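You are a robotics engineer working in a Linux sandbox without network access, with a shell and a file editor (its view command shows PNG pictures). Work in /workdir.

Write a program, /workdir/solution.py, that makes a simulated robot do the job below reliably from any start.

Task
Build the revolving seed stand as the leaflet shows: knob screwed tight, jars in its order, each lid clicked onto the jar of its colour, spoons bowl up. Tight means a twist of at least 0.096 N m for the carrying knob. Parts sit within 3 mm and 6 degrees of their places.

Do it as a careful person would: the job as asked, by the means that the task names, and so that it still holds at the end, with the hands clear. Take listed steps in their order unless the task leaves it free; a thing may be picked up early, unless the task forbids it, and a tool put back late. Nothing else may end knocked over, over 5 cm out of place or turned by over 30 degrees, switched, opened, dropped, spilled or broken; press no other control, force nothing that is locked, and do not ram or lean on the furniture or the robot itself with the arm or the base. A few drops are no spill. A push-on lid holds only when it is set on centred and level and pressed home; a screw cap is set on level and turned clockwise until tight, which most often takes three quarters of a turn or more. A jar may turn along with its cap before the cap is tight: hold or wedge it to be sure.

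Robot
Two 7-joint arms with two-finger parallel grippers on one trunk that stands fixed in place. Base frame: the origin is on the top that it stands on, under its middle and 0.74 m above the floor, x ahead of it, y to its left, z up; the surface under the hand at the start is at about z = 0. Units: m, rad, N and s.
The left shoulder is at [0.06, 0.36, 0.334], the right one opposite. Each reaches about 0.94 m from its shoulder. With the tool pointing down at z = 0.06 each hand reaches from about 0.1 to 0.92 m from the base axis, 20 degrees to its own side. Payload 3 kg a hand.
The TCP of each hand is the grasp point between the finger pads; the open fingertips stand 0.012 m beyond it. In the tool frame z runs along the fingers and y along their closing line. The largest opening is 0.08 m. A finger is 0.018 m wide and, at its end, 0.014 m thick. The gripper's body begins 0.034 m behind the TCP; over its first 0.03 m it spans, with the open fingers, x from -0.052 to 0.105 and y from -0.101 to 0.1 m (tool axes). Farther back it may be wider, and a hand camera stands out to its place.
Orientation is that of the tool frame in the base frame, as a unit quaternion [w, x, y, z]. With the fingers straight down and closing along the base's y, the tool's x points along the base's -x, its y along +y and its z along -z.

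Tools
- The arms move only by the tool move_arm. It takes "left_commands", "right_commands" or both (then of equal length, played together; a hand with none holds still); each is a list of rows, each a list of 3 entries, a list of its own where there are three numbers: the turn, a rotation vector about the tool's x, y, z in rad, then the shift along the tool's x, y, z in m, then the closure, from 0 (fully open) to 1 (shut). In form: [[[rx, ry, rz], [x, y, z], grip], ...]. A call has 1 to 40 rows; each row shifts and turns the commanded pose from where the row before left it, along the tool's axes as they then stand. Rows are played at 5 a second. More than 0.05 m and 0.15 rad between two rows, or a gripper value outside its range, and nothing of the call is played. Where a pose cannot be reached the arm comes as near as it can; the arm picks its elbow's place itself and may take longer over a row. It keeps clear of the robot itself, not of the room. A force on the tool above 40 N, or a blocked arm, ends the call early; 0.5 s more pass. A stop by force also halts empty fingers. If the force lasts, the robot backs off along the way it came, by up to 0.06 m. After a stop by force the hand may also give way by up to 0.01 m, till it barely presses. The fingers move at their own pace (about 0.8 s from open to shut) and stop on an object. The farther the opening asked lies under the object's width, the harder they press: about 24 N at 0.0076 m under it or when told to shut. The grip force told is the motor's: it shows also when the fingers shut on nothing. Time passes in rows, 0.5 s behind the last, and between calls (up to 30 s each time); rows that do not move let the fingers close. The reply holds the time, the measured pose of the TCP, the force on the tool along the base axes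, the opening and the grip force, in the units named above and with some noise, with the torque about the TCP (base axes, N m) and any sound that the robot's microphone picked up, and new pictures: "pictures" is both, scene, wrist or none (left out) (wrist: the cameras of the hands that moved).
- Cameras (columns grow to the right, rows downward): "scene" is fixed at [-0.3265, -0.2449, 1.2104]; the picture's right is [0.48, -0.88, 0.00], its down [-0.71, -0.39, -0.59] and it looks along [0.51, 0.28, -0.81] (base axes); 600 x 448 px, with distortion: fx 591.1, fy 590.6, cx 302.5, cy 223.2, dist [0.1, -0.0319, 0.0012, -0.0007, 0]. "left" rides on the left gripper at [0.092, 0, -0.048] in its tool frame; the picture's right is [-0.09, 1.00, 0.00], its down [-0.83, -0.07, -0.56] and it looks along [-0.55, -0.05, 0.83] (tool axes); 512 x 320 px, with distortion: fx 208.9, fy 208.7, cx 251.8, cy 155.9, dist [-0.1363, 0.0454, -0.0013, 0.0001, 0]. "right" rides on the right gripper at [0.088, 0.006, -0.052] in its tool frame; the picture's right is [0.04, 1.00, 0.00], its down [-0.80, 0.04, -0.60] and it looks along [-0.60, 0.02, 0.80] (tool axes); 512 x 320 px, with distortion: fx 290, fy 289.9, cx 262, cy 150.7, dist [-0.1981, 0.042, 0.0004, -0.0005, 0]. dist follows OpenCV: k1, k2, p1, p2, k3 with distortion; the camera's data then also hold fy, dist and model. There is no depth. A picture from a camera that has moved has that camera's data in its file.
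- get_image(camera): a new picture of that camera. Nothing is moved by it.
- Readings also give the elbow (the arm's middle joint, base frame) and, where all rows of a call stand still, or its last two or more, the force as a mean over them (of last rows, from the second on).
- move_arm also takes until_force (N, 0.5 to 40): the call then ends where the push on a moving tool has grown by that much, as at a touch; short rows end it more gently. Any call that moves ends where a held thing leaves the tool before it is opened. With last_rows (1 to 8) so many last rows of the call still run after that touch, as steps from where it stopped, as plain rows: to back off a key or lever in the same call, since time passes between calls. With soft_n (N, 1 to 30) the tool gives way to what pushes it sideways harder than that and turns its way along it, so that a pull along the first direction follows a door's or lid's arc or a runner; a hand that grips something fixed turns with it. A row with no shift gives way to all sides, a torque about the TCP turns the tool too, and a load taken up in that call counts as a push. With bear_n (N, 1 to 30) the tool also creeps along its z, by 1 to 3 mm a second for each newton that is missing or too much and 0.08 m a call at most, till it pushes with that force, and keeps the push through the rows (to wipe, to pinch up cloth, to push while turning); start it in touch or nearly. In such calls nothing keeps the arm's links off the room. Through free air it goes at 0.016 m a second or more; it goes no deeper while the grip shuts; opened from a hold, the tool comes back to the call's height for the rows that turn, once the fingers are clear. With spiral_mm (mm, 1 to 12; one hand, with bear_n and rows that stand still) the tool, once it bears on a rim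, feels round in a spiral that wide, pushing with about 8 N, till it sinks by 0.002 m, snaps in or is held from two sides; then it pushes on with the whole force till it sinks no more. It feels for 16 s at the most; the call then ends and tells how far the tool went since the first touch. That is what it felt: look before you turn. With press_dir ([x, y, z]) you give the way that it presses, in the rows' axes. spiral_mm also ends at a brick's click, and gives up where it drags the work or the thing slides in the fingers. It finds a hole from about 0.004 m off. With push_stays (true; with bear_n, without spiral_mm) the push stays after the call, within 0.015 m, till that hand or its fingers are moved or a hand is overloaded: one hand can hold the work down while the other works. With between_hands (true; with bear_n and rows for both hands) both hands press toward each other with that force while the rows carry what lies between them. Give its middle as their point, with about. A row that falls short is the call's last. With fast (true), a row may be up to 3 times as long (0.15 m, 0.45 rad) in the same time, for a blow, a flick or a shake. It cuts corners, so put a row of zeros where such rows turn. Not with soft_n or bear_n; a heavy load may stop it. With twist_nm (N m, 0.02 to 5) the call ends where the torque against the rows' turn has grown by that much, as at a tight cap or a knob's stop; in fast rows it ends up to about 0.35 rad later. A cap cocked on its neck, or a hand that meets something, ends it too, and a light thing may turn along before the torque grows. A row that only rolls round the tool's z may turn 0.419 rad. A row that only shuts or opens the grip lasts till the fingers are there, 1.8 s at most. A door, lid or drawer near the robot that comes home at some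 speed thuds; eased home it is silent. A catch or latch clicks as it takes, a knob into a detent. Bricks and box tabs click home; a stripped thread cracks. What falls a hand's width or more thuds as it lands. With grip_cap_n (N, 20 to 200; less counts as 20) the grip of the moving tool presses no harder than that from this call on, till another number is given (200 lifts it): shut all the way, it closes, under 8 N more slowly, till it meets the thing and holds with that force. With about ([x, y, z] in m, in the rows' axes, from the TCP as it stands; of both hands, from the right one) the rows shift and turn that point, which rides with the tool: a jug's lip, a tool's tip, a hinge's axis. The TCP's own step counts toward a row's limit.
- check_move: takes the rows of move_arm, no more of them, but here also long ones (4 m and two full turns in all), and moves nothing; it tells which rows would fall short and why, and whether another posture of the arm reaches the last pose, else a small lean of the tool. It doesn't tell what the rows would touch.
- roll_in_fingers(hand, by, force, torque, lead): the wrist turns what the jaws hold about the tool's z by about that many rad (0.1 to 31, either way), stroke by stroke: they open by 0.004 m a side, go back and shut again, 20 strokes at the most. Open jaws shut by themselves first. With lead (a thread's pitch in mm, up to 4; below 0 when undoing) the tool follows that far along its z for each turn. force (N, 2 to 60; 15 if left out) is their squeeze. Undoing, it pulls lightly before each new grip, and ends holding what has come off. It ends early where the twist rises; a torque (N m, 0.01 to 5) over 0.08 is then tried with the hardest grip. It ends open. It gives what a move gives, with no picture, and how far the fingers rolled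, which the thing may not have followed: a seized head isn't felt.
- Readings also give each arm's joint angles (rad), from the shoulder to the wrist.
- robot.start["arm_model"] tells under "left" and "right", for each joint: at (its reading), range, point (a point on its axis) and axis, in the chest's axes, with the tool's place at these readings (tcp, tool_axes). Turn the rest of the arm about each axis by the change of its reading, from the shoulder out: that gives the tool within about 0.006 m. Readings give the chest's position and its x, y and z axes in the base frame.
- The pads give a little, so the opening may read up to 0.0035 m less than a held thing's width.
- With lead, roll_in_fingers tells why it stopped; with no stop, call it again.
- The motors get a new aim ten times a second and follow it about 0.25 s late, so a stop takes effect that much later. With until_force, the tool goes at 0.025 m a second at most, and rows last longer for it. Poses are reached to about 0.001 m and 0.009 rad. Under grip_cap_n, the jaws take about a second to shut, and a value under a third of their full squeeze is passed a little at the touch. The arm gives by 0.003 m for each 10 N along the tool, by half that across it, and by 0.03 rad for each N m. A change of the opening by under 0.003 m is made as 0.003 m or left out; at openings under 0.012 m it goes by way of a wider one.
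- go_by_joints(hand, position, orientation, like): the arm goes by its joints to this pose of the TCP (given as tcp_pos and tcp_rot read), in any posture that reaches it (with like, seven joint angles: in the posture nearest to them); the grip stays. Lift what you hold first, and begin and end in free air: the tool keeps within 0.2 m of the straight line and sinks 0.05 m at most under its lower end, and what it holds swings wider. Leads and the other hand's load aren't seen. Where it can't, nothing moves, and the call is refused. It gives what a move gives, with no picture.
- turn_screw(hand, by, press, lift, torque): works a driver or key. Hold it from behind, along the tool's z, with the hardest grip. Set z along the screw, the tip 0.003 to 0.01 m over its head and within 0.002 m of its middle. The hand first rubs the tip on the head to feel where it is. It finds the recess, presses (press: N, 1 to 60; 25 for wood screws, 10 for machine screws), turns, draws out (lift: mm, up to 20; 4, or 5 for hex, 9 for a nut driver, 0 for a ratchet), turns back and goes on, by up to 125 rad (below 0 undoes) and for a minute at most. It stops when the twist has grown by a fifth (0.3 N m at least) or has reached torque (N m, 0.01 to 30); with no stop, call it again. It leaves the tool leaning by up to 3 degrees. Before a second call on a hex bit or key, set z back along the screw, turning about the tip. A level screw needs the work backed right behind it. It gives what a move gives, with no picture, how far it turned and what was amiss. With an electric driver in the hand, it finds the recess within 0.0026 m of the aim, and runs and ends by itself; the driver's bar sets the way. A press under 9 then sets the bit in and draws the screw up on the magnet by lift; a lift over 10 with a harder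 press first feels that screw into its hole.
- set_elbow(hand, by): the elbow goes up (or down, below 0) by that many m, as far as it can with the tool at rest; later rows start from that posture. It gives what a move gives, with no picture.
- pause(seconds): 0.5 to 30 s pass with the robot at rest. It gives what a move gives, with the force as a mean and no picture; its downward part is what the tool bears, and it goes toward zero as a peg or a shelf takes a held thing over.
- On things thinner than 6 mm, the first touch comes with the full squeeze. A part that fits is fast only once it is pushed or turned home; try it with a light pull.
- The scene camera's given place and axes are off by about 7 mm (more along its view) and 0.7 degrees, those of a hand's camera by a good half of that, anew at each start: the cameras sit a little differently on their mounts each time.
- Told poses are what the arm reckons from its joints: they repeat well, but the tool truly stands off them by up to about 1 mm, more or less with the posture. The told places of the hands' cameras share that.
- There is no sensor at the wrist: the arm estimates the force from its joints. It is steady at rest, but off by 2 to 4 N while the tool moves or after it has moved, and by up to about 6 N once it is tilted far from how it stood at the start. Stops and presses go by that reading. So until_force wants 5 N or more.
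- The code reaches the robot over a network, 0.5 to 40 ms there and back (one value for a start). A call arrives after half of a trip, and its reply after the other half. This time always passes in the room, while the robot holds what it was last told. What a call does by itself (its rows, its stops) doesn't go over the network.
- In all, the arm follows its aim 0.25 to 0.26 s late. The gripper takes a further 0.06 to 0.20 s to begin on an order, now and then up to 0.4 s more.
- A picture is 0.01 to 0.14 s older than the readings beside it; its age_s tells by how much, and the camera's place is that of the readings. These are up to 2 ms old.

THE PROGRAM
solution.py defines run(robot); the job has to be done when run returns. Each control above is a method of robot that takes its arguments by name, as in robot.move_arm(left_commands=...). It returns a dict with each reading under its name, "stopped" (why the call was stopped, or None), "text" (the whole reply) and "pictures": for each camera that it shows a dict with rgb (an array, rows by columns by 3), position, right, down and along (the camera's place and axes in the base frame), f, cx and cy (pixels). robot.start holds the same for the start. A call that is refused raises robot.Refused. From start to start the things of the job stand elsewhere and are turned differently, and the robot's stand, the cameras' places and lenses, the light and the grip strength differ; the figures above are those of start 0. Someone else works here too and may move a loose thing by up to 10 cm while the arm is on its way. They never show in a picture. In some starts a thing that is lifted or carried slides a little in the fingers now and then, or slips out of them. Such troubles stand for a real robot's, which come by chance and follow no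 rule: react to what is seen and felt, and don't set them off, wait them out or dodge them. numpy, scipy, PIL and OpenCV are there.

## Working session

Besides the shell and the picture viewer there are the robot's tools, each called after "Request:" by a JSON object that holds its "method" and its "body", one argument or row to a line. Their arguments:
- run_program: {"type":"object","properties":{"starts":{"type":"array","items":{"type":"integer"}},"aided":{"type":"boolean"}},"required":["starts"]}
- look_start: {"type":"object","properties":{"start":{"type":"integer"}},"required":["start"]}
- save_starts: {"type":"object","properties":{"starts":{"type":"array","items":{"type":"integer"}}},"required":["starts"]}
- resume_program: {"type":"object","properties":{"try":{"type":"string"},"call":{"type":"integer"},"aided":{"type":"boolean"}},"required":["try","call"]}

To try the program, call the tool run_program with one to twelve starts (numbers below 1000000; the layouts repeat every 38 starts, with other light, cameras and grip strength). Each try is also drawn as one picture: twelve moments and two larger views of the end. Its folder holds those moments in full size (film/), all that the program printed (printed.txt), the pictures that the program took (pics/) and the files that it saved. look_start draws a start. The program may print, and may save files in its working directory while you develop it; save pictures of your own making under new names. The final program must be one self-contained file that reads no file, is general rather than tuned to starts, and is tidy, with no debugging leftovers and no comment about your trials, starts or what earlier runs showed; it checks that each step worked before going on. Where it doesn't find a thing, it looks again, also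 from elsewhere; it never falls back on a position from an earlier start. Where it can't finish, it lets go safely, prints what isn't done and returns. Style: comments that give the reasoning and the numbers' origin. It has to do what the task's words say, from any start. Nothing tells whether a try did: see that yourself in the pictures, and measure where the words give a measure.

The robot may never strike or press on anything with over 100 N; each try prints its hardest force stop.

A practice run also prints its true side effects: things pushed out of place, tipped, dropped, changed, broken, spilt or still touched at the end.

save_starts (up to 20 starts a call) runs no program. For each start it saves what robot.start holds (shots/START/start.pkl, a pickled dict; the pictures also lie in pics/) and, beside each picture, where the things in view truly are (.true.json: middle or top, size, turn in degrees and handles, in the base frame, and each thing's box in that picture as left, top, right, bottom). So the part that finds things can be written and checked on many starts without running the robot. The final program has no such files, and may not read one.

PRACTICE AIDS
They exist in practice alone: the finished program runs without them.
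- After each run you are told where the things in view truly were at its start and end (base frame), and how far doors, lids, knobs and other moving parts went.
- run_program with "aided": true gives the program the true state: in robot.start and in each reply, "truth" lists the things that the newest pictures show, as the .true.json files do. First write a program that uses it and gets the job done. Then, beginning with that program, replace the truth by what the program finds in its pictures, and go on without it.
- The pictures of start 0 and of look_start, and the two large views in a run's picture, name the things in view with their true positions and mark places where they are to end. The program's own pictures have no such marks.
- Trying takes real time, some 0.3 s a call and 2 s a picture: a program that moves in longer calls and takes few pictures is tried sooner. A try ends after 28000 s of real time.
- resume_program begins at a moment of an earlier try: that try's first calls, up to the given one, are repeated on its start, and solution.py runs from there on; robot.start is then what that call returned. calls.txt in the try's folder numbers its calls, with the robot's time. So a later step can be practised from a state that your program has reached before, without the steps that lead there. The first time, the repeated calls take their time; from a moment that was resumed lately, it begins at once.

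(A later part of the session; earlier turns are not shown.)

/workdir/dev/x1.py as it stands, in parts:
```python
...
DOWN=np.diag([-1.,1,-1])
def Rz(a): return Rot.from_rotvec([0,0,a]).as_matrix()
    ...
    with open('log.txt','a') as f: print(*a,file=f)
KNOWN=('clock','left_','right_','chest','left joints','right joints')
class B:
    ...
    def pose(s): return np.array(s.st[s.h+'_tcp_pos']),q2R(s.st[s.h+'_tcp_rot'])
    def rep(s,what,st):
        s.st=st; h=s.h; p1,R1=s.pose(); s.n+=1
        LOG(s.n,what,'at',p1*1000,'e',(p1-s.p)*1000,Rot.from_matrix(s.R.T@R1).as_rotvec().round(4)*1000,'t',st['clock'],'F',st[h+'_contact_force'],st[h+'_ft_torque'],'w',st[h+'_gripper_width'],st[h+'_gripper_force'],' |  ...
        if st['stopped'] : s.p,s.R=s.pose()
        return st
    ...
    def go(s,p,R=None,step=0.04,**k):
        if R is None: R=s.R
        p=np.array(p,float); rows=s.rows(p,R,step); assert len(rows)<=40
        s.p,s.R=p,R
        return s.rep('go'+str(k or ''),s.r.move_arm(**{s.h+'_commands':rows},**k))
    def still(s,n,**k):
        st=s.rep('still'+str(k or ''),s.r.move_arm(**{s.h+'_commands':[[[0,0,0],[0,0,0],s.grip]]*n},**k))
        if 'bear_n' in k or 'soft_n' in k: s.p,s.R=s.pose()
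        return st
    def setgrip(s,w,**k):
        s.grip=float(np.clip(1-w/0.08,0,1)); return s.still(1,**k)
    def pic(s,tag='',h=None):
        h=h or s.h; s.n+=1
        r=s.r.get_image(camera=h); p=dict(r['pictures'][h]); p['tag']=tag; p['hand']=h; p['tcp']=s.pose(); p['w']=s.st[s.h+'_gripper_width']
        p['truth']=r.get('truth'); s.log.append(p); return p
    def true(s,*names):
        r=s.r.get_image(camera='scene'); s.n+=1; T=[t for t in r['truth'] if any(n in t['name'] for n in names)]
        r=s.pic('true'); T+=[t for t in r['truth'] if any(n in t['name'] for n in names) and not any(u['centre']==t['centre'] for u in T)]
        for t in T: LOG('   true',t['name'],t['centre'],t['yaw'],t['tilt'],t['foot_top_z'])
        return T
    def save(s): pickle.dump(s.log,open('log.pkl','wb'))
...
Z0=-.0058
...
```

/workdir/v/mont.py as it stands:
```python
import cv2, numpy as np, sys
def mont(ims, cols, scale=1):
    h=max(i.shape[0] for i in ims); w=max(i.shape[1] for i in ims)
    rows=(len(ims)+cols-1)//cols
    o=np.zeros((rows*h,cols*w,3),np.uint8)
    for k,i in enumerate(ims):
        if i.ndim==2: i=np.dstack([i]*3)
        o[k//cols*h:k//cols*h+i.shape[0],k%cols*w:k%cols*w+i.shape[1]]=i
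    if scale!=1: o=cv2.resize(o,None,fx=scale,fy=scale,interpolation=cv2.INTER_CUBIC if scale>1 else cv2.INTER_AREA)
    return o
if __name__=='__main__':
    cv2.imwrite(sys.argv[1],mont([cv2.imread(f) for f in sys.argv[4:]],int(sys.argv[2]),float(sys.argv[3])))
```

```bash
cd /workdir; R=$(ls -d runs/* | tail -1); (head -23 $R/log.txt; tail -n +24 $R/log.txt | grep -v ' go at') | tr -s ' ' | cut -c1-420
```

```text
1 go at [ 351.2 -600. 349.9] e [ 1.2 0. -0.1] [0. 0. 0.] t 3.1 F [-1.8, -0.5, -0.1] [0.01, -0.15, -0.1] w 0.0799 0.1 
1 go at [419.4 200.1 200. ] e [-0.6 0.1 0. ] [ 2.4 -6.8 5.5] t 4.8 F [-0.4, -0.8, 0.5] [0.05, 0.01, 0.01] w 0.0799 0.2 
2 still at [419.8 200.1 199.6] e [-0.2 0.1 -0.4] [ 0.9 -4.4 1.1] t 5.5 F [-0.5, -1.1, 0.6] [0.15, 0.01, 0.03] w 0.0799 0.1 
3 still at [419.8 200.1 199.6] e [-0.2 0.1 -0.4] [ 0.9 -4.4 1.1] t 6.6 F [-0.4, -1.3, 0.7] [0.17, 0.02, 0.03] w 0.0799 0.0 
4 go at [420.9 200.5 199.7] e [ 0.4 0.5 -0.3] [ 0.9 -4.4 1.1] t 7.3 F [-1.6, 0.1, 0.3] [0.03, -0.05, 0.05] w 0.0799 0.1 
5 go at [420.8 200.5 199.7] e [-0.2 0.5 -0.3] [ 0.9 -4.4 1.1] t 8.1 F [-1.7, 0.1, 0.4] [0.03, -0.07, 0.03] w 0.0799 0.1 
6 go at [420.8 200.5 199.7] e [-0.7 0.5 -0.3] [ 0.9 -4.4 1.1] t 8.8 F [-1.7, 0.1, 0.3] [0.04, -0.07, 0.04] w 0.0799 0.0 
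7 go at [420.8 200.5 199.7] e [-0.2 0.5 -0.3] [ 0.9 -4.4 1.1] t 9.5 F [-1.6, 0.1, 0.4] [0.03, -0.05, 0.04] w 0.0799 0.0 
8 go at [420.8 200.5 199.7] e [ 0.3 0.5 -0.3] [ 0.9 -4.4 1.1] t 10.2 F [-1.6, 0.1, 0.3] [0.03, -0.06, 0.04] w 0.0799 0.0 
9 go at [420.3 202.9 200.5] e [-0.2 -0.1 0.5] [ 0.9 -4.4 1.1] t 10.9 F [-1.3, 1.0, -0.1] [0.01, -0.15, -0.01] w 0.0799 0.1 
10 go at [420.8 200.4 200.6] e [0.3 0.4 0.6] [ 0.9 -4.4 1.1] t 11.6 F [-1.6, -0.2, 0.3] [0.08, -0.16, -0.06] w 0.0799 0.0 
11 go at [420.8 200.2 189.6] e [ 0.3 0.2 -0.4] [ 0.9 -4.4 1.1] t 12.3 F [-0.5, -0.9, 0.5] [0.21, -0.1, 0.13] w 0.0799 0.0 
12 go at [420.9 200.1 179.4] e [ 0.4 0.1 -0.6] [ 0.9 -4.4 1.1] t 13.1 F [-0.6, -1.1, 2.5] [0.06, -0.16, 0.0] w 0.0799 0.2 
13 go at [420.2 200.9 189.9] e [-0.3 0.9 -0.1] [ 0.9 -4.4 1.1] t 13.8 F [-1.2, 0.1, -1.5] [0.0, -0.19, -0.16] w 0.0799 0.0 
14 go at [330.2 449.7 150.3] e [ 0.2 -0.3 0.3] [-1. -3.9 3. ] t 16.1 F [0.4, -0.6, -0.5] [0.02, -0.06, -0.02] w 0.0799 0.1 
15 still at [330.2 450.1 150.3] e [0.2 0.1 0.3] [-2.4 -1.4 3. ] t 17.6 F [0.5, -2.2, -0.3] [0.22, -0.01, 0.0] w 0.0 27.0 
17 go at [348. 450.3 73.5] e [-12. 0.3 53.5] [-1.5 -5.8 5.5] t 19.1 F [-0.7, 0.0, 0.6] [-0.01, -0.14, -0.02] w 0.0 26.1 left hand out of reach, approached as far as the arm can: row 3 (row 3: joint 4 at its end (1 is at the shoulder); short by 0.021 m and 0.0 rad)
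18 go{'until_force': 5} at [347.9 450.4 53.5] e [-12.1 0.4 53.5] [-1. -3.9 5.5] t 21.6 F [-1.7, -0.8, 0.1] [-0.02, -0.16, 0.0] w 0.0 25.7 
19 still at [347.7 450.4 53.5] e [-12.3 0.4 53.5] [-1. -3.9 5.5] t 22.7 F [-1.7, -0.8, -0.1] [-0.01, -0.16, 0.01] w 0.0 26.5 
20 go at [347.7 450.5 52.4] e [-12.3 0.5 53.4] [-1. -3.9 5.5] t 23.4 F [-1.0, 0.0, 0.5] [-0.1, -0.17, 0.02] w 0.0 26.2 
21 go at [347.4 450.3 50. ] e [-12.6 0.3 53. ] [-1. -3.9 5.5] t 24.2 F [-2.4, 0.0, 1.0] [-0.11, -0.29, -0.04] w 0.0 26.6 
23 go at [347.3 449.9 200.5] e [-12.7 -0.1 53.5] [-2.4 -1.4 1.1] t 27.6 F [-1.7, -0.5, -0.6] [0.03, -0.14, -0.05] w 0.0 27.2 
24 still at [347.4 450. 200.4] e [-12.6 0. 53.4] [0. 0. 1.1] t 28.9 F [-1.6, -0.5, -0.8] [0.03, -0.13, -0.06] w 0.05 0.2 
 true iron stand foot [0.424, 0.045, 0.04] -124.0 0 [-0.005, 0.086]
 true iron stand foot [0.424, 0.045, 0.04] -124.0 0 [-0.005, 0.086]
 fit [425.13 43.35] 57 0.04
 true thrust bearing [0.251, 0.024, 0.0] 23.0 0 [-0.005, 0.005]
 true thrust bearing [0.251, 0.024, 0.0] 23.0 0 [-0.005, 0.005]
 fit [251.48 22.53] 113 0.21
42 go{'until_force': 8} at [247.7 24.2 61.1] e [-3.78 1.67 53.4 ] [-4.5 -0.2 -8.1] t 40.9 F [-1.3, -1.5, 0.4] [0.08, -0.18, 0.07] w 0.05 0.1 
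43 still at [247.6 24.2 61.1] e [-3.88 1.67 53.4 ] [-4.5 -0.2 -8.1] t 42.2 F [-1.4, -1.3, 0.4] [0.05, -0.18, 0.07] w 0.0 26.9 
50 go{'until_force': 8} at [422.2 45.4 108.3] e [-4.15 2.01 53.1 ] [ 1.2 -2.6 -4. ] t 50.9 F [-3.2, -0.9, 1.9] [0.03, -0.36, 0.14] w 0.0 27.7 
51 go{'until_force': 6} at [421.8 45.1 99.1] e [-4.55 1.71 63.9 ] [ 1.9 -0.7 -4. ] t 53.0 F [-0.1, -0.6, -0.7] [0.02, 0.03, -0.07] w 0.0 27.1 stopped in row 8 (left hand): the force on the tool changed by as much as was asked; the commanded pose now lies on the row's line, as far along as the tool got
54 still at [421.6 45.9 99.5] e [-0.2 0.8 -0.6] [ 1.9 -0.7 -0. ] t 55.1 F [-0.9, 0.3, 0.8] [-0.07, -0.07, -0.09] w 0.05 0.1 
 true iron stand foot [0.424, 0.045, 0.04] -124.0 0 [-0.005, 0.086]
 true thrust bearing [0.251, 0.024, 0.0] 23.0 0 [-0.005, 0.005]
58 still at [421.6 45.6 148.7] e [-0.2 0.5 -1.3] [-3.1 3.2 -1.9] t 56.9 F [-0.1, 1.1, 0.3] [-0.17, -0.1, -0.08] w 0.0448 0.0 
 true iron stand foot [0.424, 0.045, 0.04] -124.0 0 [-0.005, 0.086]
 true iron stand foot [0.424, 0.045, 0.04] -124.0 0 [-0.005, 0.086]
 fit [425.71 43.73] 58 0.22
 true turning dish [0.362, 0.294, 0.004] -107.0 0 [-0.005, 0.013]
 true turning dish [0.362, 0.294, 0.004] -107.0 0 [-0.005, 0.013]
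 fit [364.02 293.26] 144 0.24
76 go{'until_force': 8} at [363.9 294.6 12.2] e [-0.12 1.34 0.5 ] [-2.3 -1.7 1. ] t 66.9 F [-2.7, -0.4, 0.4] [-0.07, -0.29, 0.12] w 0.0448 0.1 
77 still at [363.8 294.6 12.2] e [-0.22 1.34 0.5 ] [-2.3 -1.7 1. ] t 68.3 F [-2.9, -1.2, -0.2] [0.08, -0.22, 0.15] w 0.0237 34.9 
84 go{'until_force': 8} at [425.3 44.1 54.8] e [ 0.51 1.36 -0.4 ] [-1.2 2.6 -2.1] t 78.0 F [0.4, 0.3, -1.1] [0.03, -0.08, 0.02] w 0.0237 35.2 
86 still at [425.3 44.1 54.8] e [ 0.51 1.36 -0.4 ] [-1.2 2.6 -2.1] t 78.9 F [1.0, 0.9, -0.3] [-0.08, -0.02, 0.01] w 0.0448 0.0 
 true iron stand foot [0.424, 0.045, 0.04] -124.0 0 [-0.005, 0.086]
 true turning dish [0.424, 0.045, 0.02] -130.0 0 [0.011, 0.029]
90 still at [424.5 44.1 149.3] e [-0.29 1.36 -0.7 ] [-1.9 0.7 -2.1] t 81.2 F [-2.5, 0.1, -1.5] [-0.04, -0.26, -0.1] w 0.0396 0.0 
 true iron stand foot [0.424, 0.045, 0.04] -124.0 0 [-0.005, 0.086]
 true iron stand foot [0.424, 0.045, 0.04] -124.0 0 [-0.005, 0.086]
 fit [418.05 49.08] 10 0.29
 true spacer sleeve [0.295, 0.024, 0.002] -169.0 0 [-0.005, 0.01]
 true spacer sleeve [0.295, 0.024, 0.002] -169.0 0 [-0.005, 0.01]
 fit [296.11 23.05] 72 0.25
108 go{'until_force': 8} at [295.5 24.4 22.7] e [-0.61 1.35 15. ] [ 1.8 -0.8 1.1] t 90.3 F [-0.3, -2.2, 0.7] [0.17, 0.0, -0.01] w 0.0396 0.1 stopped in row 9 (left hand): the force on the tool changed by as much as was asked; the commanded pose now lies on the row's line, as far along as the tool got
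109 still at [295.4 24.3 22.8] e [-0.1 -0.1 0.1] [-1.8 0.8 0. ] t 91.5 F [-0.9, -2.7, 1.0] [0.21, -0.02, -0.05] w 0.0 27.1 
116 go{'until_force': 8} at [418.2 50. 98.6] e [ 0.33 0.05 43.4 ] [-1.9 0.7 2.3] t 97.4 F [-1.9, 0.9, -1.0] [-0.16, -0.32, 0.08] w 0.0 26.7 stopped in row 3 (left hand): the force on the tool changed by as much as was asked; the commanded pose now lies on the row's line, as far along as the tool got
117 still{'bear_n': 8, 'spiral_mm': 4} at [419.3 47.9 98.7] e [ 1.1 -2.1 0.1] [-1.4 -3.8 -0. ] t 100.3 F [-1.7, 0.9, 3.7] [-0.2, -0.26, -0.02] w 0.0 0.1 the left tool went since the first touch: [0.0012, -0.002, 0.0] | stops so far: 1, the hardest at 40 N | stopped in row 5 (left hand): the force on the tool passed its limit at 40 N (the readings are from after the stop); the commanded pose is now the measured one
118 go{'until_force': 8} at [419.3 48.8 98.8] e [ 0. 0.9 43.6] [-1.2 2.6 0. ] t 101.2 F [-2.5, 0.8, 3.8] [-0.05, -0.2, 0.0] w 0.0 0.0 stops so far: 1, the hardest at 40 N | stopped in row 2 (left hand): the force on the tool changed by as much as was asked; the commanded pose now lies on the row's line, as far along as the tool got
120 still at [419.3 48.9 98.8] e [0. 0.1 0. ] [0. 0. 0.] t 102.4 F [-1.7, 0.6, 2.4] [-0.06, -0.19, 0.01] w 0.04 0.1 stops so far: 1, the hardest at 40 N
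 true iron stand foot [0.424, 0.045, 0.04] -124.0 0 [-0.005, 0.086]
 true spacer sleeve [0.295, 0.024, 0.002] -169.0 0 [-0.005, 0.01]
124 still at [418.7 49. 149.7] e [-0.6 0.2 -0.3] [0. 0. 0.] t 104.2 F [-0.4, -1.0, 0.5] [0.08, -0.05, -0.1] w 0.0451 0.2 stops so far: 1, the hardest at 40 N
 true iron stand foot [0.424, 0.045, 0.04] -124.0 0 [-0.005, 0.086]
 true iron stand foot [0.424, 0.045, 0.04] -124.0 0 [-0.005, 0.086]
 fit [417.24 48.29] 11 0.49
 true jar plate [0.544, 0.406, 0.005] 166.0 0 [-0.005, 0.015]
 true jar plate [0.544, 0.406, 0.005] 166.0 0 [-0.005, 0.015]
 fit [545.96 406.07] 144 0.23
142 go{'until_force': 8} at [545.2 406.5 11.4] e [-0.76 0.43 -0.3 ] [0. 0. 1.] t 114.8 F [1.1, -1.3, 1.2] [0.1, 0.11, 0.13] w 0.0451 0.0 stops so far: 1, the hardest at 40 N
143 still at [545.2 406.6 11.3] e [-0.76 0.53 -0.4 ] [-2. 0.3 1. ] t 116.4 F [0.9, -1.5, 1.4] [0.11, 0.13, 0.13] w 0.0237 35.2 stops so far: 1, the hardest at 40 N
150 go{'until_force': 8} at [417.6 49. 102.5] e [ 0.08 -0.02 34.8 ] [ 1.9 -0.7 -2.1] t 123.5 F [-2.2, -0.6, 0.7] [-0.01, -0.17, 0.01] w 0.0237 34.7 stops so far: 1, the hardest at 40 N | stopped in row 3 (left hand): the force on the tool changed by as much as was asked; the commanded pose now lies on the row's line, as far along as the tool got
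151 still{'bear_n': 8, 'spiral_mm': 4} at [417.5 48.6 102.4] e [-0.1 -0.4 -0.1] [-3.9 -4.9 19.7] t 140.4 F [4.1, 0.0, 5.2] [0.09, 0.04, 0.08] w 0.0237 34.8 the left tool went since the first touch: [-0.0001, -0.0004, 0.0] | stops so far: 1, the hardest at 40 N
152 go{'until_force': 8} at [416.2 48.4 102.6] e [-1.3 -0.2 34.9] [ 1.8 -0.7 -10.8] t 141.4 F [1.2, 0.0, 0.5] [0.0, -0.03, 0.08] w 0.0237 35.0 stops so far: 1, the hardest at 40 N | stopped in row 2 (left hand): the force on the tool changed by as much as was asked; the commanded pose now lies on the row's line, as far along as the tool got
153 go{'until_force': 6} at [415.2 48. 102.8] e [-1. -0.4 20.2] [ 2.2 12. -8.9] t 142.4 F [-0.3, -1.0, -1.2] [0.13, -0.06, 0.02] w 0.0237 34.8 stops so far: 1, the hardest at 40 N | stopped in row 3 (left hand): the force on the tool changed by as much as was asked; the commanded pose now lies on the row's line, as far along as the tool got
156 still at [415.2 48.3 103.8] e [0. 0.3 0. ] [0. 0. 0.] t 144.1 F [-2.4, -0.5, 2.6] [0.13, -0.27, -0.01] w 0.0444 0.0 stops so far: 1, the hardest at 40 N
 true iron stand foot [0.424, 0.045, 0.04] -124.0 0 [-0.005, 0.086]
 true jar plate [0.426, -0.008, 0.033] -136.0 7 [0.012, 0.055]
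```

```bash
cd /workdir; sed -i "s/if st\['stopped'\] : s.p,s.R=s.pose()/if st['stopped'] or 'out of reach' in st['text'] or np.linalg.norm(p1-s.p)>0.012: s.p,s.R=s.pose()/" dev/x1.py
sed -i "s/' | '.join(l for l in/' | '.join(l[:160].replace('the force on the tool changed by as much as was asked; the commanded pose now lies on the row\\\\'s line, as far along as the tool got','touch') for l in/" dev/x1.py
cat dev/x1.py > solution.py; cat >> solution.py <<'E'
def run(robot):
  b=B(robot)
  try:
    r=B(robot,'right'); r.go([0.35,-0.6,0.35])
    b.go([0.38,0.47,0.15]); b.setgrip(0.0); b.pic('shut'); b.go([0.38,0.47,0.02],step=.02); b.go(b.p-[0,0,.02],step=.002,until_force=5); b.still(3); b.go(b.p-[0,0,.001]);b.still(3); b.go(b.p-[0,0,.002]);b.still(3); b.pic('touch'); b.go(b.p+[0,0,.15])
    F=np.array([.4253,.0435]); RF=Rz(-0.7)@DOWN
    for n,w,yaw,zg,c,off in (('bearing',.05,-.82,.0135,[.2515,.0225],0.0),('dish',.045,-.3,.0175,[.3635,.2934],0.0012),('sleeve',.04,-1.3,.0135,[.2963,.0223],0.0015),('plate',.045,-.3,.0175,[.5453,.4061],0.0)):
        b.setgrip(w); c=np.array(c)
        R=Rz(yaw)@DOWN; b.go([c[0],c[1],.15],R); b.go([c[0],c[1],.055],step=.02)
        b.go([c[0],c[1],Z0+zg],step=.005,until_force=8); b.setgrip(0); g=b.pose()[0]; b.go([c[0],c[1],.15],step=.03); b.pic('held '+n)
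        dx=(c-g[:2])@R[:2,0]; f=F-RF[:2,0]*dx+[off,0]
        b.go([f[0],f[1],.15],RF); b.go([f[0],f[1],Z0+.091+zg+.004],step=.02); e=b.pose()[0]-b.p; b.go(b.p-e*[.5,.5,0]); b.pic('over '+n)
        st=b.go([b.p[0],b.p[1],Z0+max(.061,.06+zg if n=='plate' else 0)],step=.003,until_force=8)
        if st['stopped']:
            b.still(5,bear_n=8,spiral_mm=4)
            st=b.go([b.p[0],b.p[1],Z0+max(.061,.06+zg if n=='plate' else 0)],step=.003,until_force=8)
        if n!='dish': b.go(b.p-[0,0,.02],step=.002,until_force=6); b.go(b.p+[0,0,.001])
        b.pic('on '+n); b.setgrip(w); b.go([b.p[0],b.p[1],.15],step=.03); b.true(n,'foot')
  finally: b.save()
E
```

```text
(no output)
```

Request:
{"method": "run_program", "body": {
  "starts": [15],
  "aided": true
}}

```text
start 15: the program ran to its end; ended at 128 s after 95 calls; force stops 4, the hardest at 64 N; side effects: none; picture: runs/006_start15/film.png
truly, at the start (base frame, m): iron stand foot middle [0.424, 0.045, 0.04], turned -124.0 degrees; thrust bearing middle [0.251, 0.024, 0.0], turned 23.0 degrees; turning dish middle [0.362, 0.294, 0.004], turned -107.0 degrees; spacer sleeve middle [0.295, 0.024, 0.002], turned -169.0 degrees; jar plate middle [0.544, 0.406, 0.005], turned 166.0 degrees; green seed jar middle [0.208, -0.033, 0.026], turned 116.0 degrees; yellow seed jar middle [0.12, -0.092, 0.026], turned -107.0 degrees; pink seed jar middle [0.248, 0.139, 0.026], turned 109.0 degrees; seed spoon middle [0.379, -0.101, 0.054], turned -100.0 degrees; seed spoon middle [0.371, -0.15, 0.054], turned -100.0 degrees; seed spoon middle [0.362, -0.199, 0.054], turned -100.0 degrees; carrying knob middle [0.474, 0.166, 0.009], turned -109.0 degrees; green jar lid middle [0.237, -0.291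, 0.001], turned 54.0 degrees; yellow jar lid middle [0.3, -0.103, 0.001], turned -45.0 degrees; pink jar lid middle [0.145, 0.264, 0.001], turned -43.0 degrees; steel canister lid middle [0.506, -0.496, 0.095], turned -160.0 degrees
truly, at the end (base frame, m): iron stand foot middle [0.424, 0.045, 0.04], turned -124.0 degrees; thrust bearing middle [0.251, 0.024, 0.0], turned 23.0 degrees; turning dish middle [0.424, 0.045, 0.02], turned -130.0 degrees; jar plate middle [0.424, 0.045, 0.054], turned 143.0 degrees; green seed jar middle [0.207, -0.034, 0.026], turned 116.0 degrees; yellow seed jar middle [0.12, -0.092, 0.026], turned -107.0 degrees; pink seed jar middle [0.248, 0.139, 0.026], turned 109.0 degrees; seed spoon middle [0.379, -0.101, 0.054], turned -100.0 degrees; seed spoon middle [0.371, -0.15, 0.054], turned -100.0 degrees; seed spoon middle [0.362, -0.199, 0.054], turned -100.0 degrees; carrying knob middle [0.474, 0.166, 0.009], turned -109.0 degrees; green jar lid middle [0.237, -0.291, 0.001], turned 54.0 degrees; yellow jar lid middle [0.3, -0.103, 0.001], turned -45.0 degrees; pink jar lid middle [0.145, 0.264, 0.001], turned -43.0 degrees; leaflet middle [0.61, -0.024, 0.127], turned -105.0 degrees; spoon block middle [0.369, -0.149, 0.011], turned -100.0 degrees
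```

```bash
cd /workdir; R=$(ls -d runs/* | tail -1); grep -v ' go at' $R/log.txt | tr -s ' ' | cut -c1-330; tail -2 $R/calls.txt
```

```text
2 still at [380.2 470.5 149.4] e [ 0.2 0.5 -0.6] [-2. -2. 0.] t 7.7 F [-1.5, -1.8, 0.9] [0.16, -0.28, 0.01] w 0.0 26.6 
5 go{'until_force': 5} at [380.3 470.8 7. ] e [0.3 0.8 7. ] [-2. -2. 0.] t 11.8 F [-2.3, -0.2, 1.5] [0.02, -0.28, 0.07] w 0.0 26.1 stopped in row 8 (left hand): touch
6 still at [380.3 470.8 7. ] e [0. 0. 0.] [0. 0. 0.] t 12.9 F [-2.1, -0.2, 1.6] [0.03, -0.28, 0.07] w 0.0 26.6 
8 still at [380.3 470.8 7. ] e [0. 0. 1.] [0. 0. 0.] t 14.7 F [-2.6, -0.8, 4.8] [0.05, -0.25, 0.06] w 0.0 26.3 
10 still at [380.3 470.8 7. ] e [0. 0. 3.] [0. 0. 0.] t 16.6 F [-4.0, -1.3, 11.1] [0.02, -0.22, 0.08] w 0.0 26.5 
13 still at [380.6 470.8 153.9] e [ 0.3 0. -0.1] [0. 0. 0.] t 19.2 F [-1.1, 0.2, 0.9] [-0.1, -0.12, -0.03] w 0.05 0.0 
16 go{'until_force': 8} at [251.4 22. 22.5] e [-0.1 -0.5 14.8] [ 8.1 -1.4 0.8] t 26.3 F [-2.7, -0.7, 0.7] [0.06, -0.38, 0.02] w 0.05 0.1 stops so far: 1, the hardest at 40 N | stopped in row 9 (left hand): the force on the tool passed its limit at 40 N (the readings are from after the stop); the commanded pose is now the measure
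17 still at [251.4 22. 22.5] e [0. 0. 0.] [0. 0. 0.] t 27.6 F [-2.7, -0.5, 0.8] [0.04, -0.38, 0.02] w 0.0 27.2 stops so far: 1, the hardest at 40 N
24 go{'until_force': 8} at [425.2 43.3 98.8] e [-0.24 -0.21 43.6 ] [-4.4 -0.5 0.4] t 34.1 F [-1.6, -1.6, -0.1] [0.15, -0.19, -0.01] w 0.0 27.5 stops so far: 1, the hardest at 40 N | stopped in row 4 (left hand): touch
25 still{'bear_n': 8, 'spiral_mm': 4} at [427.8 44.3 99.7] e [2.6 1. 0.9] [ 1.4 3.8 -2.6] t 39.2 F [-1.2, 0.5, 2.8] [-0.14, -0.23, -0.01] w 0.0 0.0 the left tool went since the first touch: [0.0022, 0.0009, 0.0011] | stops so far: 2, the hardest at 64 N | stopped in row 5 (left hand): the force on the tool passed its limit at 64
26 go{'until_force': 8} at [427.6 44.1 98.6] e [-0.2 -0.2 43.4] [0. 0. 0.] t 39.8 F [-0.4, 0.5, 2.1] [-0.07, -0.01, -0.01] w 0.0 0.0 stops so far: 3, the hardest at 64 N | stopped in row 1 (left hand): the force on the tool passed its limit at 42 N (the readings are from after the stop); the commanded pose is now the measured on
27 go{'until_force': 6} at [427.5 44.1 98.6] e [-0.1 0. 20. ] [0. 0. 0.] t 40.9 F [0.3, 0.2, 1.4] [-0.08, 0.02, -0.04] w 0.0 0.2 stops so far: 3, the hardest at 64 N | stopped in row 3 (left hand): touch
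30 still at [427.3 44.1 99.5] e [-0.2 0. -0.1] [0. 0. 0.] t 42.7 F [0.7, 0.6, 0.1] [-0.2, -0.02, -0.04] w 0.05 0.0 stops so far: 3, the hardest at 64 N
 true iron stand foot [0.424, 0.045, 0.04] -124.0 0 [-0.005, 0.086]
 true thrust bearing [0.251, 0.024, 0.0] 23.0 0 [-0.005, 0.005]
34 still at [427.8 44.2 150.1] e [0.3 0.1 0.1] [-0.7 -1.9 -1.9] t 44.6 F [-0.3, -1.0, 0.6] [0.08, -0.08, -0.04] w 0.0451 0.0 stops so far: 3, the hardest at 64 N
37 go{'until_force': 8} at [364.2 293.4 11.7] e [ 0.7 0. -0. ] [2.3 1.7 1. ] t 51.6 F [-0.9, -0.5, 1.2] [-0.05, -0.06, 0.06] w 0.0451 0.0 stops so far: 3, the hardest at 64 N
38 still at [364.2 293.4 11.7] e [ 0.7 0. -0. ] [2.3 1.7 1. ] t 53.3 F [-0.7, -0.3, 1.4] [-0.02, 0.06, 0.04] w 0.0237 34.4 stops so far: 3, the hardest at 64 N
45 go{'until_force': 8} at [427.1 42.9 101.4] e [ 0.23 -0.3 46.2 ] [-5.1 -2.4 2.3] t 60.3 F [-0.2, -0.4, -1.6] [-0.06, -0.04, 0.06] w 0.0237 35.1 stops so far: 3, the hardest at 64 N | stopped in row 4 (left hand): touch
46 still{'bear_n': 8, 'spiral_mm': 4} at [426.7 43.9 51.6] e [ -0.4 1. -49.8] [6.5 6.1 0. ] t 64.9 F [-4.8, 0.1, 2.4] [-0.06, -0.39, 0.05] w 0.0237 35.2 the left tool went since the first touch: [0.0001, 0.0013, -0.0494] | stops so far: 4, the hardest at 64 N | stopped in row 5 (left hand): the force on the tool passed its limit
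47 go{'until_force': 8} at [426.8 43.9 55.3] e [0.1 0. 0.1] [0. 0. 0.] t 65.9 F [-2.3, -2.5, -1.0] [0.23, -0.28, -0.05] w 0.0237 34.8 stops so far: 4, the hardest at 64 N
49 still at [426.8 43.9 55.3] e [0.1 0. 0.1] [0. 0. 0.] t 66.8 F [-2.3, -2.6, 0.4] [0.24, -0.26, -0.07] w 0.0448 0.1 stops so far: 4, the hardest at 64 N
 true iron stand foot [0.424, 0.045, 0.04] -124.0 0 [-0.005, 0.086]
 true turning dish [0.424, 0.045, 0.02] -130.0 0 [0.011, 0.029]
53 still at [426.9 43.8 149.8] e [ 0.2 -0.1 -0.2] [0. 0. 0.] t 69.1 F [-2.0, -2.0, -2.1] [0.13, -0.31, -0.11] w 0.0396 0.1 stops so far: 4, the hardest at 64 N
56 go{'until_force': 8} at [296. 21.9 21.4] e [-0.3 -0.4 13.7] [10.4 -2.9 -1.4] t 74.5 F [-0.9, 0.4, -0.3] [0.01, -0.17, 0.07] w 0.0396 0.1 stops so far: 4, the hardest at 64 N | stopped in row 10 (left hand): the force on the tool changed by as much as was asked; the commanded pose now lies on the row's line, as far along as th
57 still at [296.4 22. 21.3] e [ 0.4 0.1 -0.1] [-8.8 1.7 1.2] t 75.6 F [-0.8, -0.9, 2.7] [0.04, -0.16, 0.08] w 0.0174 34.8 stops so far: 4, the hardest at 64 N
64 go{'until_force': 8} at [427.7 42.9 110.1] e [ 0.64 -0.64 54.9 ] [-7.7 -3.6 2.3] t 81.7 F [0.0, -0.4, 0.8] [-0.05, -0.12, -0.01] w 0.0174 35.1 stops so far: 4, the hardest at 64 N | stopped in row 2 (left hand): touch
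65 still{'bear_n': 8, 'spiral_mm': 4} at [430.6 40.6 52.3] e [ 2.9 -2.3 -57.8] [ 1.2 -2.6 -0. ] t 93.5 F [-0.9, -2.3, 1.0] [0.11, -0.08, 0.13] w 0.0174 35.1 the left tool went since the first touch: [0.0032, -0.0032, -0.0573] | stops so far: 4, the hardest at 64 N | stopped in row 5 (left hand): it sank and bears again, or is he
66 go{'until_force': 8} at [430.7 40.8 54.9] e [ 0.1 0.2 -0.3] [-0. 0. -1.9] t 94.2 F [-1.7, -2.7, 0.2] [0.18, -0.21, 0.12] w 0.0174 35.7 stops so far: 4, the hardest at 64 N
67 go{'until_force': 6} at [430.4 40.6 52.3] e [-0.2 0. 17.1] [0. 0. 0.] t 95.5 F [-0.7, -1.4, 2.3] [0.07, -0.11, 0.2] w 0.0174 34.5 stops so far: 4, the hardest at 64 N | stopped in row 4 (left hand): touch
70 still at [430.7 40.5 53.2] e [ 0.3 -0.1 -0.1] [0. 0. 0.] t 97.3 F [-1.3, -0.4, 1.6] [0.0, -0.19, 0.14] w 0.0403 0.1 stops so far: 4, the hardest at 64 N
 true iron stand foot [0.424, 0.045, 0.04] -124.0 0 [-0.005, 0.086]
 true spacer sleeve [0.425, 0.045, 0.036] -153.0 0 [0.029, 0.044]
74 still at [430.7 41.4 149.6] e [ 0.3 0.8 -0.4] [0. 0. 0.] t 99.6 F [-2.0, -2.1, -0.9] [0.2, -0.23, 0.06] w 0.0455 0.1 stops so far: 4, the hardest at 64 N
77 go{'until_force': 8} at [544.8 406.7 12. ] e [-0.5 0.6 0.3] [ 1.7 -2.3 1. ] t 106.0 F [-0.6, -0.4, 0.3] [-0.08, -0.09, 0.12] w 0.0455 0.1 stops so far: 4, the hardest at 64 N
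78 still at [544.7 406.7 12. ] e [-0.6 0.6 0.3] [ 1.7 -2.3 1. ] t 107.1 F [-1.0, -0.7, 0.2] [0.01, -0.1, 0.14] w 0.0237 35.5 stops so far: 4, the hardest at 64 N
85 go{'until_force': 8} at [424.5 43.6 101.5] e [ 0.26 0.02 29.8 ] [-0.7 -1.9 0.4] t 115.8 F [-1.7, 0.4, 1.4] [-0.11, -0.22, -0.05] w 0.0237 35.0 stops so far: 4, the hardest at 64 N | stopped in row 4 (left hand): touch
86 still{'bear_n': 8, 'spiral_mm': 4} at [425.4 44.3 60.8] e [ 0.9 0.7 -40.7] [ 1.2 -2.6 -0. ] t 121.4 F [-2.6, -0.5, 0.9] [0.05, -0.26, 0.1] w 0.0237 34.6 the left tool went since the first touch: [0.0007, 0.0007, -0.0405] | stops so far: 4, the hardest at 64 N | stopped in row 5 (left hand): it sank and bears again, or is held
87 go{'until_force': 8} at [424.6 44.8 71.6] e [-0.8 0.5 -0.1] [0. 0. 0.] t 122.7 F [0.3, -0.8, -1.3] [0.01, -0.06, -0.13] w 0.0237 35.5 stops so far: 4, the hardest at 64 N
88 go{'until_force': 6} at [425.4 44.4 60.6] e [0. 0.1 8.9] [0. 0. 0.] t 124.8 F [-2.9, 0.5, 0.2] [-0.03, -0.32, 0.0] w 0.0237 35.0 stops so far: 4, the hardest at 64 N | stopped in row 8 (left hand): touch
91 still at [425.4 44.6 61.8] e [0. 0.2 0.2] [0. 0. 0.] t 126.6 F [-2.4, -0.2, -0.1] [0.01, -0.3, -0.01] w 0.0448 0.1 stops so far: 4, the hardest at 64 N
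 true iron stand foot [0.424, 0.045, 0.04] -124.0 0 [-0.005, 0.086]
 true jar plate [0.424, 0.045, 0.054] 143.0 0 [0.044, 0.064]
94 127.8 s get_image
95 127.8 s get_image
```

```bash
cd /workdir
sed -i "s/KNOWN=('clock',/KNOWN=('stops so far','clock',/" dev/x1.py
cat dev/x1.py > solution.py; cat >> solution.py <<'E'
def run(robot):
  b=B(robot)
  try:
    r=B(robot,'right'); r.go([0.35,-0.6,0.35])
    F=np.array([.4260,.0442]); RF=Rz(-0.7)@DOWN
    b.go([0.4,0.15,0.25])
    for n,w,yaw,zg,c,off in (('bearing',.05,-2.2,.0135,[.2515,.0225],0.0),('dish',.045,-.3,.0175,[.3635,.2934],0.0),('sleeve',.04,-1.9,.0135,[.2963,.0223],0.0),('plate',.045,-.3,.0175,[.5453,.4061],0.0)):
        b.setgrip(w); c=np.array(c)
        R=Rz(yaw)@DOWN; b.go([c[0],c[1],.15],R); b.go([c[0],c[1],.055],step=.02)
        b.go([c[0],c[1],-.005+zg],step=.005,until_force=8); b.setgrip(0); g=b.pose()[0]; b.go([c[0],c[1],.15],step=.03); b.pic('held '+n)
        dx=(c-g[:2])@R[:2,0]; f=F-RF[:2,0]*dx+[off,0]
        b.go([f[0],f[1],.15],RF); b.go([f[0],f[1],Z0+.091+zg+.004],step=.02); e=b.pose()[0]-b.p; b.go(b.p-e*[.5,.5,0]); b.pic('over '+n)
        st=b.go([b.p[0],b.p[1],Z0+max(.061,.064+zg if n=='plate' else 0)],step=.003,until_force=12)
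        if st['stopped']:
            b.still(5,bear_n=6,spiral_mm=4)
        elif n!='dish': b.go(b.p-[0,0,.02],step=.002,until_force=6); b.go(b.p+[0,0,.001])
        b.setgrip(w); b.go([b.p[0],b.p[1],.15],step=.03); b.true(n)
    a=np.array([np.cos(1.24),np.sin(1.24),0]); c=np.array([.4752,.1652,0])+a*.017
    R=Rz(1.24-np.pi)@DOWN; b.setgrip(.05); b.go([c[0],c[1],.15],R); b.go([c[0],c[1],.06],step=.02); b.pic('knob')
    b.go([c[0],c[1],-.005+.016],step=.003,until_force=8); b.setgrip(0); b.go([c[0],c[1],.2],step=.02); b.pic('held knob'); b.true('knob')
  finally: b.save()
E
```

```text
(no output)
```

Request:
{"method": "run_program", "body": {
  "starts": [15],
  "aided": true
}}

```text
start 15: the program ran to its end; ended at 117 s after 80 calls; force stops 0; side effects: wj muk knob is still touched; picture: runs/007_start15/film.png
truly, at the start (base frame, m): iron stand foot middle [0.424, 0.045, 0.04], turned -124.0 degrees; thrust bearing middle [0.251, 0.024, 0.0], turned 23.0 degrees; turning dish middle [0.362, 0.294, 0.004], turned -107.0 degrees; spacer sleeve middle [0.295, 0.024, 0.002], turned -169.0 degrees; jar plate middle [0.544, 0.406, 0.005], turned 166.0 degrees; green seed jar middle [0.208, -0.033, 0.026], turned 116.0 degrees; yellow seed jar middle [0.12, -0.092, 0.026], turned -107.0 degrees; pink seed jar middle [0.248, 0.139, 0.026], turned 109.0 degrees; seed spoon middle [0.379, -0.101, 0.054], turned -100.0 degrees; seed spoon middle [0.371, -0.15, 0.054], turned -100.0 degrees; seed spoon middle [0.362, -0.199, 0.054], turned -100.0 degrees; carrying knob middle [0.474, 0.166, 0.009], turned -109.0 degrees; green jar lid middle [0.237, -0.291, 0.001], turned 54.0 degrees; yellow jar lid middle [0.3, -0.103, 0.001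], turned -45.0 degrees; pink jar lid middle [0.145, 0.264, 0.001], turned -43.0 degrees; steel canister lid middle [0.506, -0.496, 0.095], turned -160.0 degrees
truly, at the end (base frame, m): iron stand foot middle [0.424, 0.045, 0.04], turned -124.0 degrees; thrust bearing middle [0.424, 0.045, 0.069], turned 108.0 degrees; turning dish middle [0.433, -0.034, 0.014], turned -170.0 degrees; jar plate middle [0.426, 0.043, 0.099], turned 144.0 degrees; green seed jar middle [0.208, -0.033, 0.026], turned 116.0 degrees; yellow seed jar middle [0.12, -0.092, 0.026], turned -107.0 degrees; pink seed jar middle [0.248, 0.139, 0.026], turned 109.0 degrees; seed spoon middle [0.376, -0.119, 0.054], turned -104.0 degrees; seed spoon middle [0.363, -0.167, 0.054], turned -104.0 degrees; seed spoon middle [0.351, -0.216, 0.054], turned -104.0 degrees; carrying knob middle [0.473, 0.166, 0.198], turned -74.0 degrees; green jar lid middle [0.237, -0.291, 0.001], turned 54.0 degrees; yellow jar lid middle [0.3, -0.103, 0.001], turned -45.0 degrees; pink jar lid middle [0.145, 0.264, 0.001], turned -43.0 degrees; leaflet middle [0.61, -0.024, 0.127], turned -105.0 degrees; steel canister lid middle [0.506, -0.496, 0.095], turned -160.0 degrees
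```

```bash
cd /workdir; cat > v/last.sh <<'E'
R=$(ls -d runs/* | tail -1); grep -v ' go at' $R/log.txt | tr -s ' ' | sed -E 's/ e \[[^]]*\] \[[^]]*\]//' | cut -c1-330; tail -1 $R/calls.txt
python3 - <<F
import pickle,cv2,sys
sys.path.insert(0,'v')
from mont import mont
L=pickle.load(open('$R/log.pkl','rb'))
ims=[p['rgb'][::-1,::-1,::-1] if p['hand']!='scene' else p['rgb'][64:384,44:556,::-1] for p in L if p['tag']!='true']
cv2.imwrite('v/a.png',mont(ims,${1:-4},${2:-0.9}))
F
E
bash v/last.sh
```

```text
2 still at [400.2 150.8 249.4] t 5.3 F [0.5, 0.8, -0.1] [-0.13, -0.06, 0.01] w 0.05 0.0 
5 go{'until_force': 8} at [250.6 23.4 11.4] t 13.2 F [-0.5, -0.5, 3.8] [-0.04, -0.08, -0.01] w 0.05 0.1 stopped in row 10 (left hand): the force on the tool changed by as much as was asked; the commanded pose now lies on the row's line, as far along as the tool go
6 still at [251.1 23.6 11.5] t 14.8 F [-0.3, -1.6, 1.5] [0.13, -0.1, -0.03] w 0.0359 35.0 
13 go{'until_force': 12} at [426.3 43.2 87.7] t 23.0 F [-0.7, 0.3, 0.2] [-0.24, -0.41, 0.08] w 0.0355 34.7 stopped in row 8 (left hand): touch
14 still{'bear_n': 6, 'spiral_mm': 4} at [426.4 43.7 87.4] t 27.9 F [-2.2, 0.1, 0.6] [0.01, -0.33, 0.08] w 0.0355 34.8 the left tool went since the first touch: [0.0001, 0.0004, -0.0003] | stopped in row 5 (left hand): it sank and bears again, or is held from two sides; the commanded pose is now the measured one
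15 still at [426.4 43.7 87.3] t 29.0 F [-2.3, 0.1, -0.1] [0.02, -0.37, 0.07] w 0.0496 0.1 
 true thrust bearing [0.424, 0.045, 0.076] 105.0 1 [0.07, 0.081]
19 still at [426.3 43.9 150.3] t 31.1 F [-1.3, -1.1, 0.0] [0.05, -0.14, -0.13] w 0.0444 0.0 
22 go{'until_force': 8} at [363.1 293.1 12.2] t 38.5 F [-2.1, -0.3, 1.0] [-0.05, -0.25, 0.13] w 0.0444 0.1 
23 still at [363.1 293.1 12.1] t 39.6 F [-4.5, -1.0, 8.8] [-0.19, -0.15, 0.16] w 0.0237 35.3 
30 go{'until_force': 12} at [426.8 43.6 102.9] t 47.1 F [0.4, -1.3, 0.4] [0.01, -0.01, 0.03] w 0.0233 35.5 stopped in row 4 (left hand): touch
31 still{'bear_n': 6, 'spiral_mm': 4} at [425.6 43.7 102.6] t 51.5 F [0.3, -0.6, 0.9] [0.06, -0.05, 0.04] w 0.0233 34.5 the left tool went since the first touch: [-0.0012, -0.0002, -0.0003] | stopped in row 5 (left hand): it sank and bears again, or is held from two sides; the commanded pose is now the measured one
32 still at [425.6 43.7 102.5] t 52.6 F [-0.2, -0.8, 1.0] [0.06, -0.03, 0.04] w 0.0455 0.1 
 true turning dish [0.424, 0.045, 0.089] -135.0 6 [0.073, 0.105]
36 still at [425.1 43.6 150.4] t 54.5 F [0.0, 0.3, -0.6] [-0.14, -0.08, -0.08] w 0.0403 0.1 
39 go{'until_force': 8} at [296.6 21.9 9.1] t 60.8 F [-2.5, -0.4, 1.6] [-0.02, -0.37, 0.17] w 0.0403 0.1 
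40 still at [296.6 21.9 9.4] t 61.9 F [-1.2, -1.1, 0.9] [0.05, -0.26, 0.1] w 0.0185 35.0 
47 go{'until_force': 12} at [426.4 42.8 100.8] t 69.2 F [-1.0, -1.0, 2.3] [-0.07, -0.12, 0.14] w 0.0185 35.0 stopped in row 4 (left hand): touch
48 still{'bear_n': 6, 'spiral_mm': 4} at [426.3 43.1 97.8] t 79.1 F [0.4, -1.4, 2.5] [-0.01, -0.18, -0.06] w 0.0181 35.5 the left tool went since the first touch: [0.0002, -0.0002, -0.0025] | stopped in row 5 (left hand): it sank and bears again, or is held from two sides; the commanded pose is now the measured one
49 still at [426.3 43.2 97.6] t 80.0 F [0.5, -0.4, 0.1] [0.01, -0.17, -0.02] w 0.04 0.2 
 true spacer sleeve [0.424, 0.044, 0.087] -109.0 8 [0.078, 0.096]
53 still at [425.8 42.6 149.7] t 81.9 F [-0.7, 0.2, 1.1] [-0.1, -0.23, -0.16] w 0.0451 0.1 
56 go{'until_force': 8} at [545.9 406.1 12.3] t 88.4 F [-1.1, -0.1, 1.2] [0.0, -0.18, 0.04] w 0.0451 0.1 
57 still at [545.9 406. 12.3] t 89.8 F [-0.8, -0.6, 1.3] [0.04, -0.19, 0.05] w 0.0237 35.3 
64 go{'until_force': 12} at [428.7 41.6 106.3] t 97.4 F [-2.4, 1.2, -0.9] [-0.13, -0.41, 0.04] w 0.0237 34.7 stopped in row 5 (left hand): touch
65 still{'bear_n': 6, 'spiral_mm': 4} at [428.2 42.6 105.5] t 102.4 F [-2.1, -0.4, 1.0] [-0.08, -0.23, -0.06] w 0.0237 35.2 the left tool went since the first touch: [-0.0012, 0.0013, 0.0] | stopped in row 5 (left hand): it sank and bears again, or is held from two sides; the commanded pose is now the measured one
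66 still at [428.2 42.6 105.4] t 103.5 F [-2.1, -0.5, 0.8] [-0.09, -0.26, -0.06] w 0.0448 0.1 
 true jar plate [0.426, 0.043, 0.099] 144.0 2 [0.086, 0.111]
70 still at [427.6 42.7 150.1] t 105.4 F [-0.3, 0.2, -1.0] [-0.08, -0.09, -0.13] w 0.0496 0.1 
74 go{'until_force': 8} at [481.1 180.3 11. ] t 113.2 F [-1.5, -0.5, 0.1] [-0.08, -0.16, 0.11] w 0.0496 0.1 
75 still at [481.1 180.3 11.1] t 114.3 F [-1.5, -0.5, 0.1] [-0.09, -0.18, 0.13] w 0.0289 35.1 
 true carrying knob [0.473, 0.166, 0.198] -74.0 86 [0.18, 0.216]
80 116.9 s get_image
```

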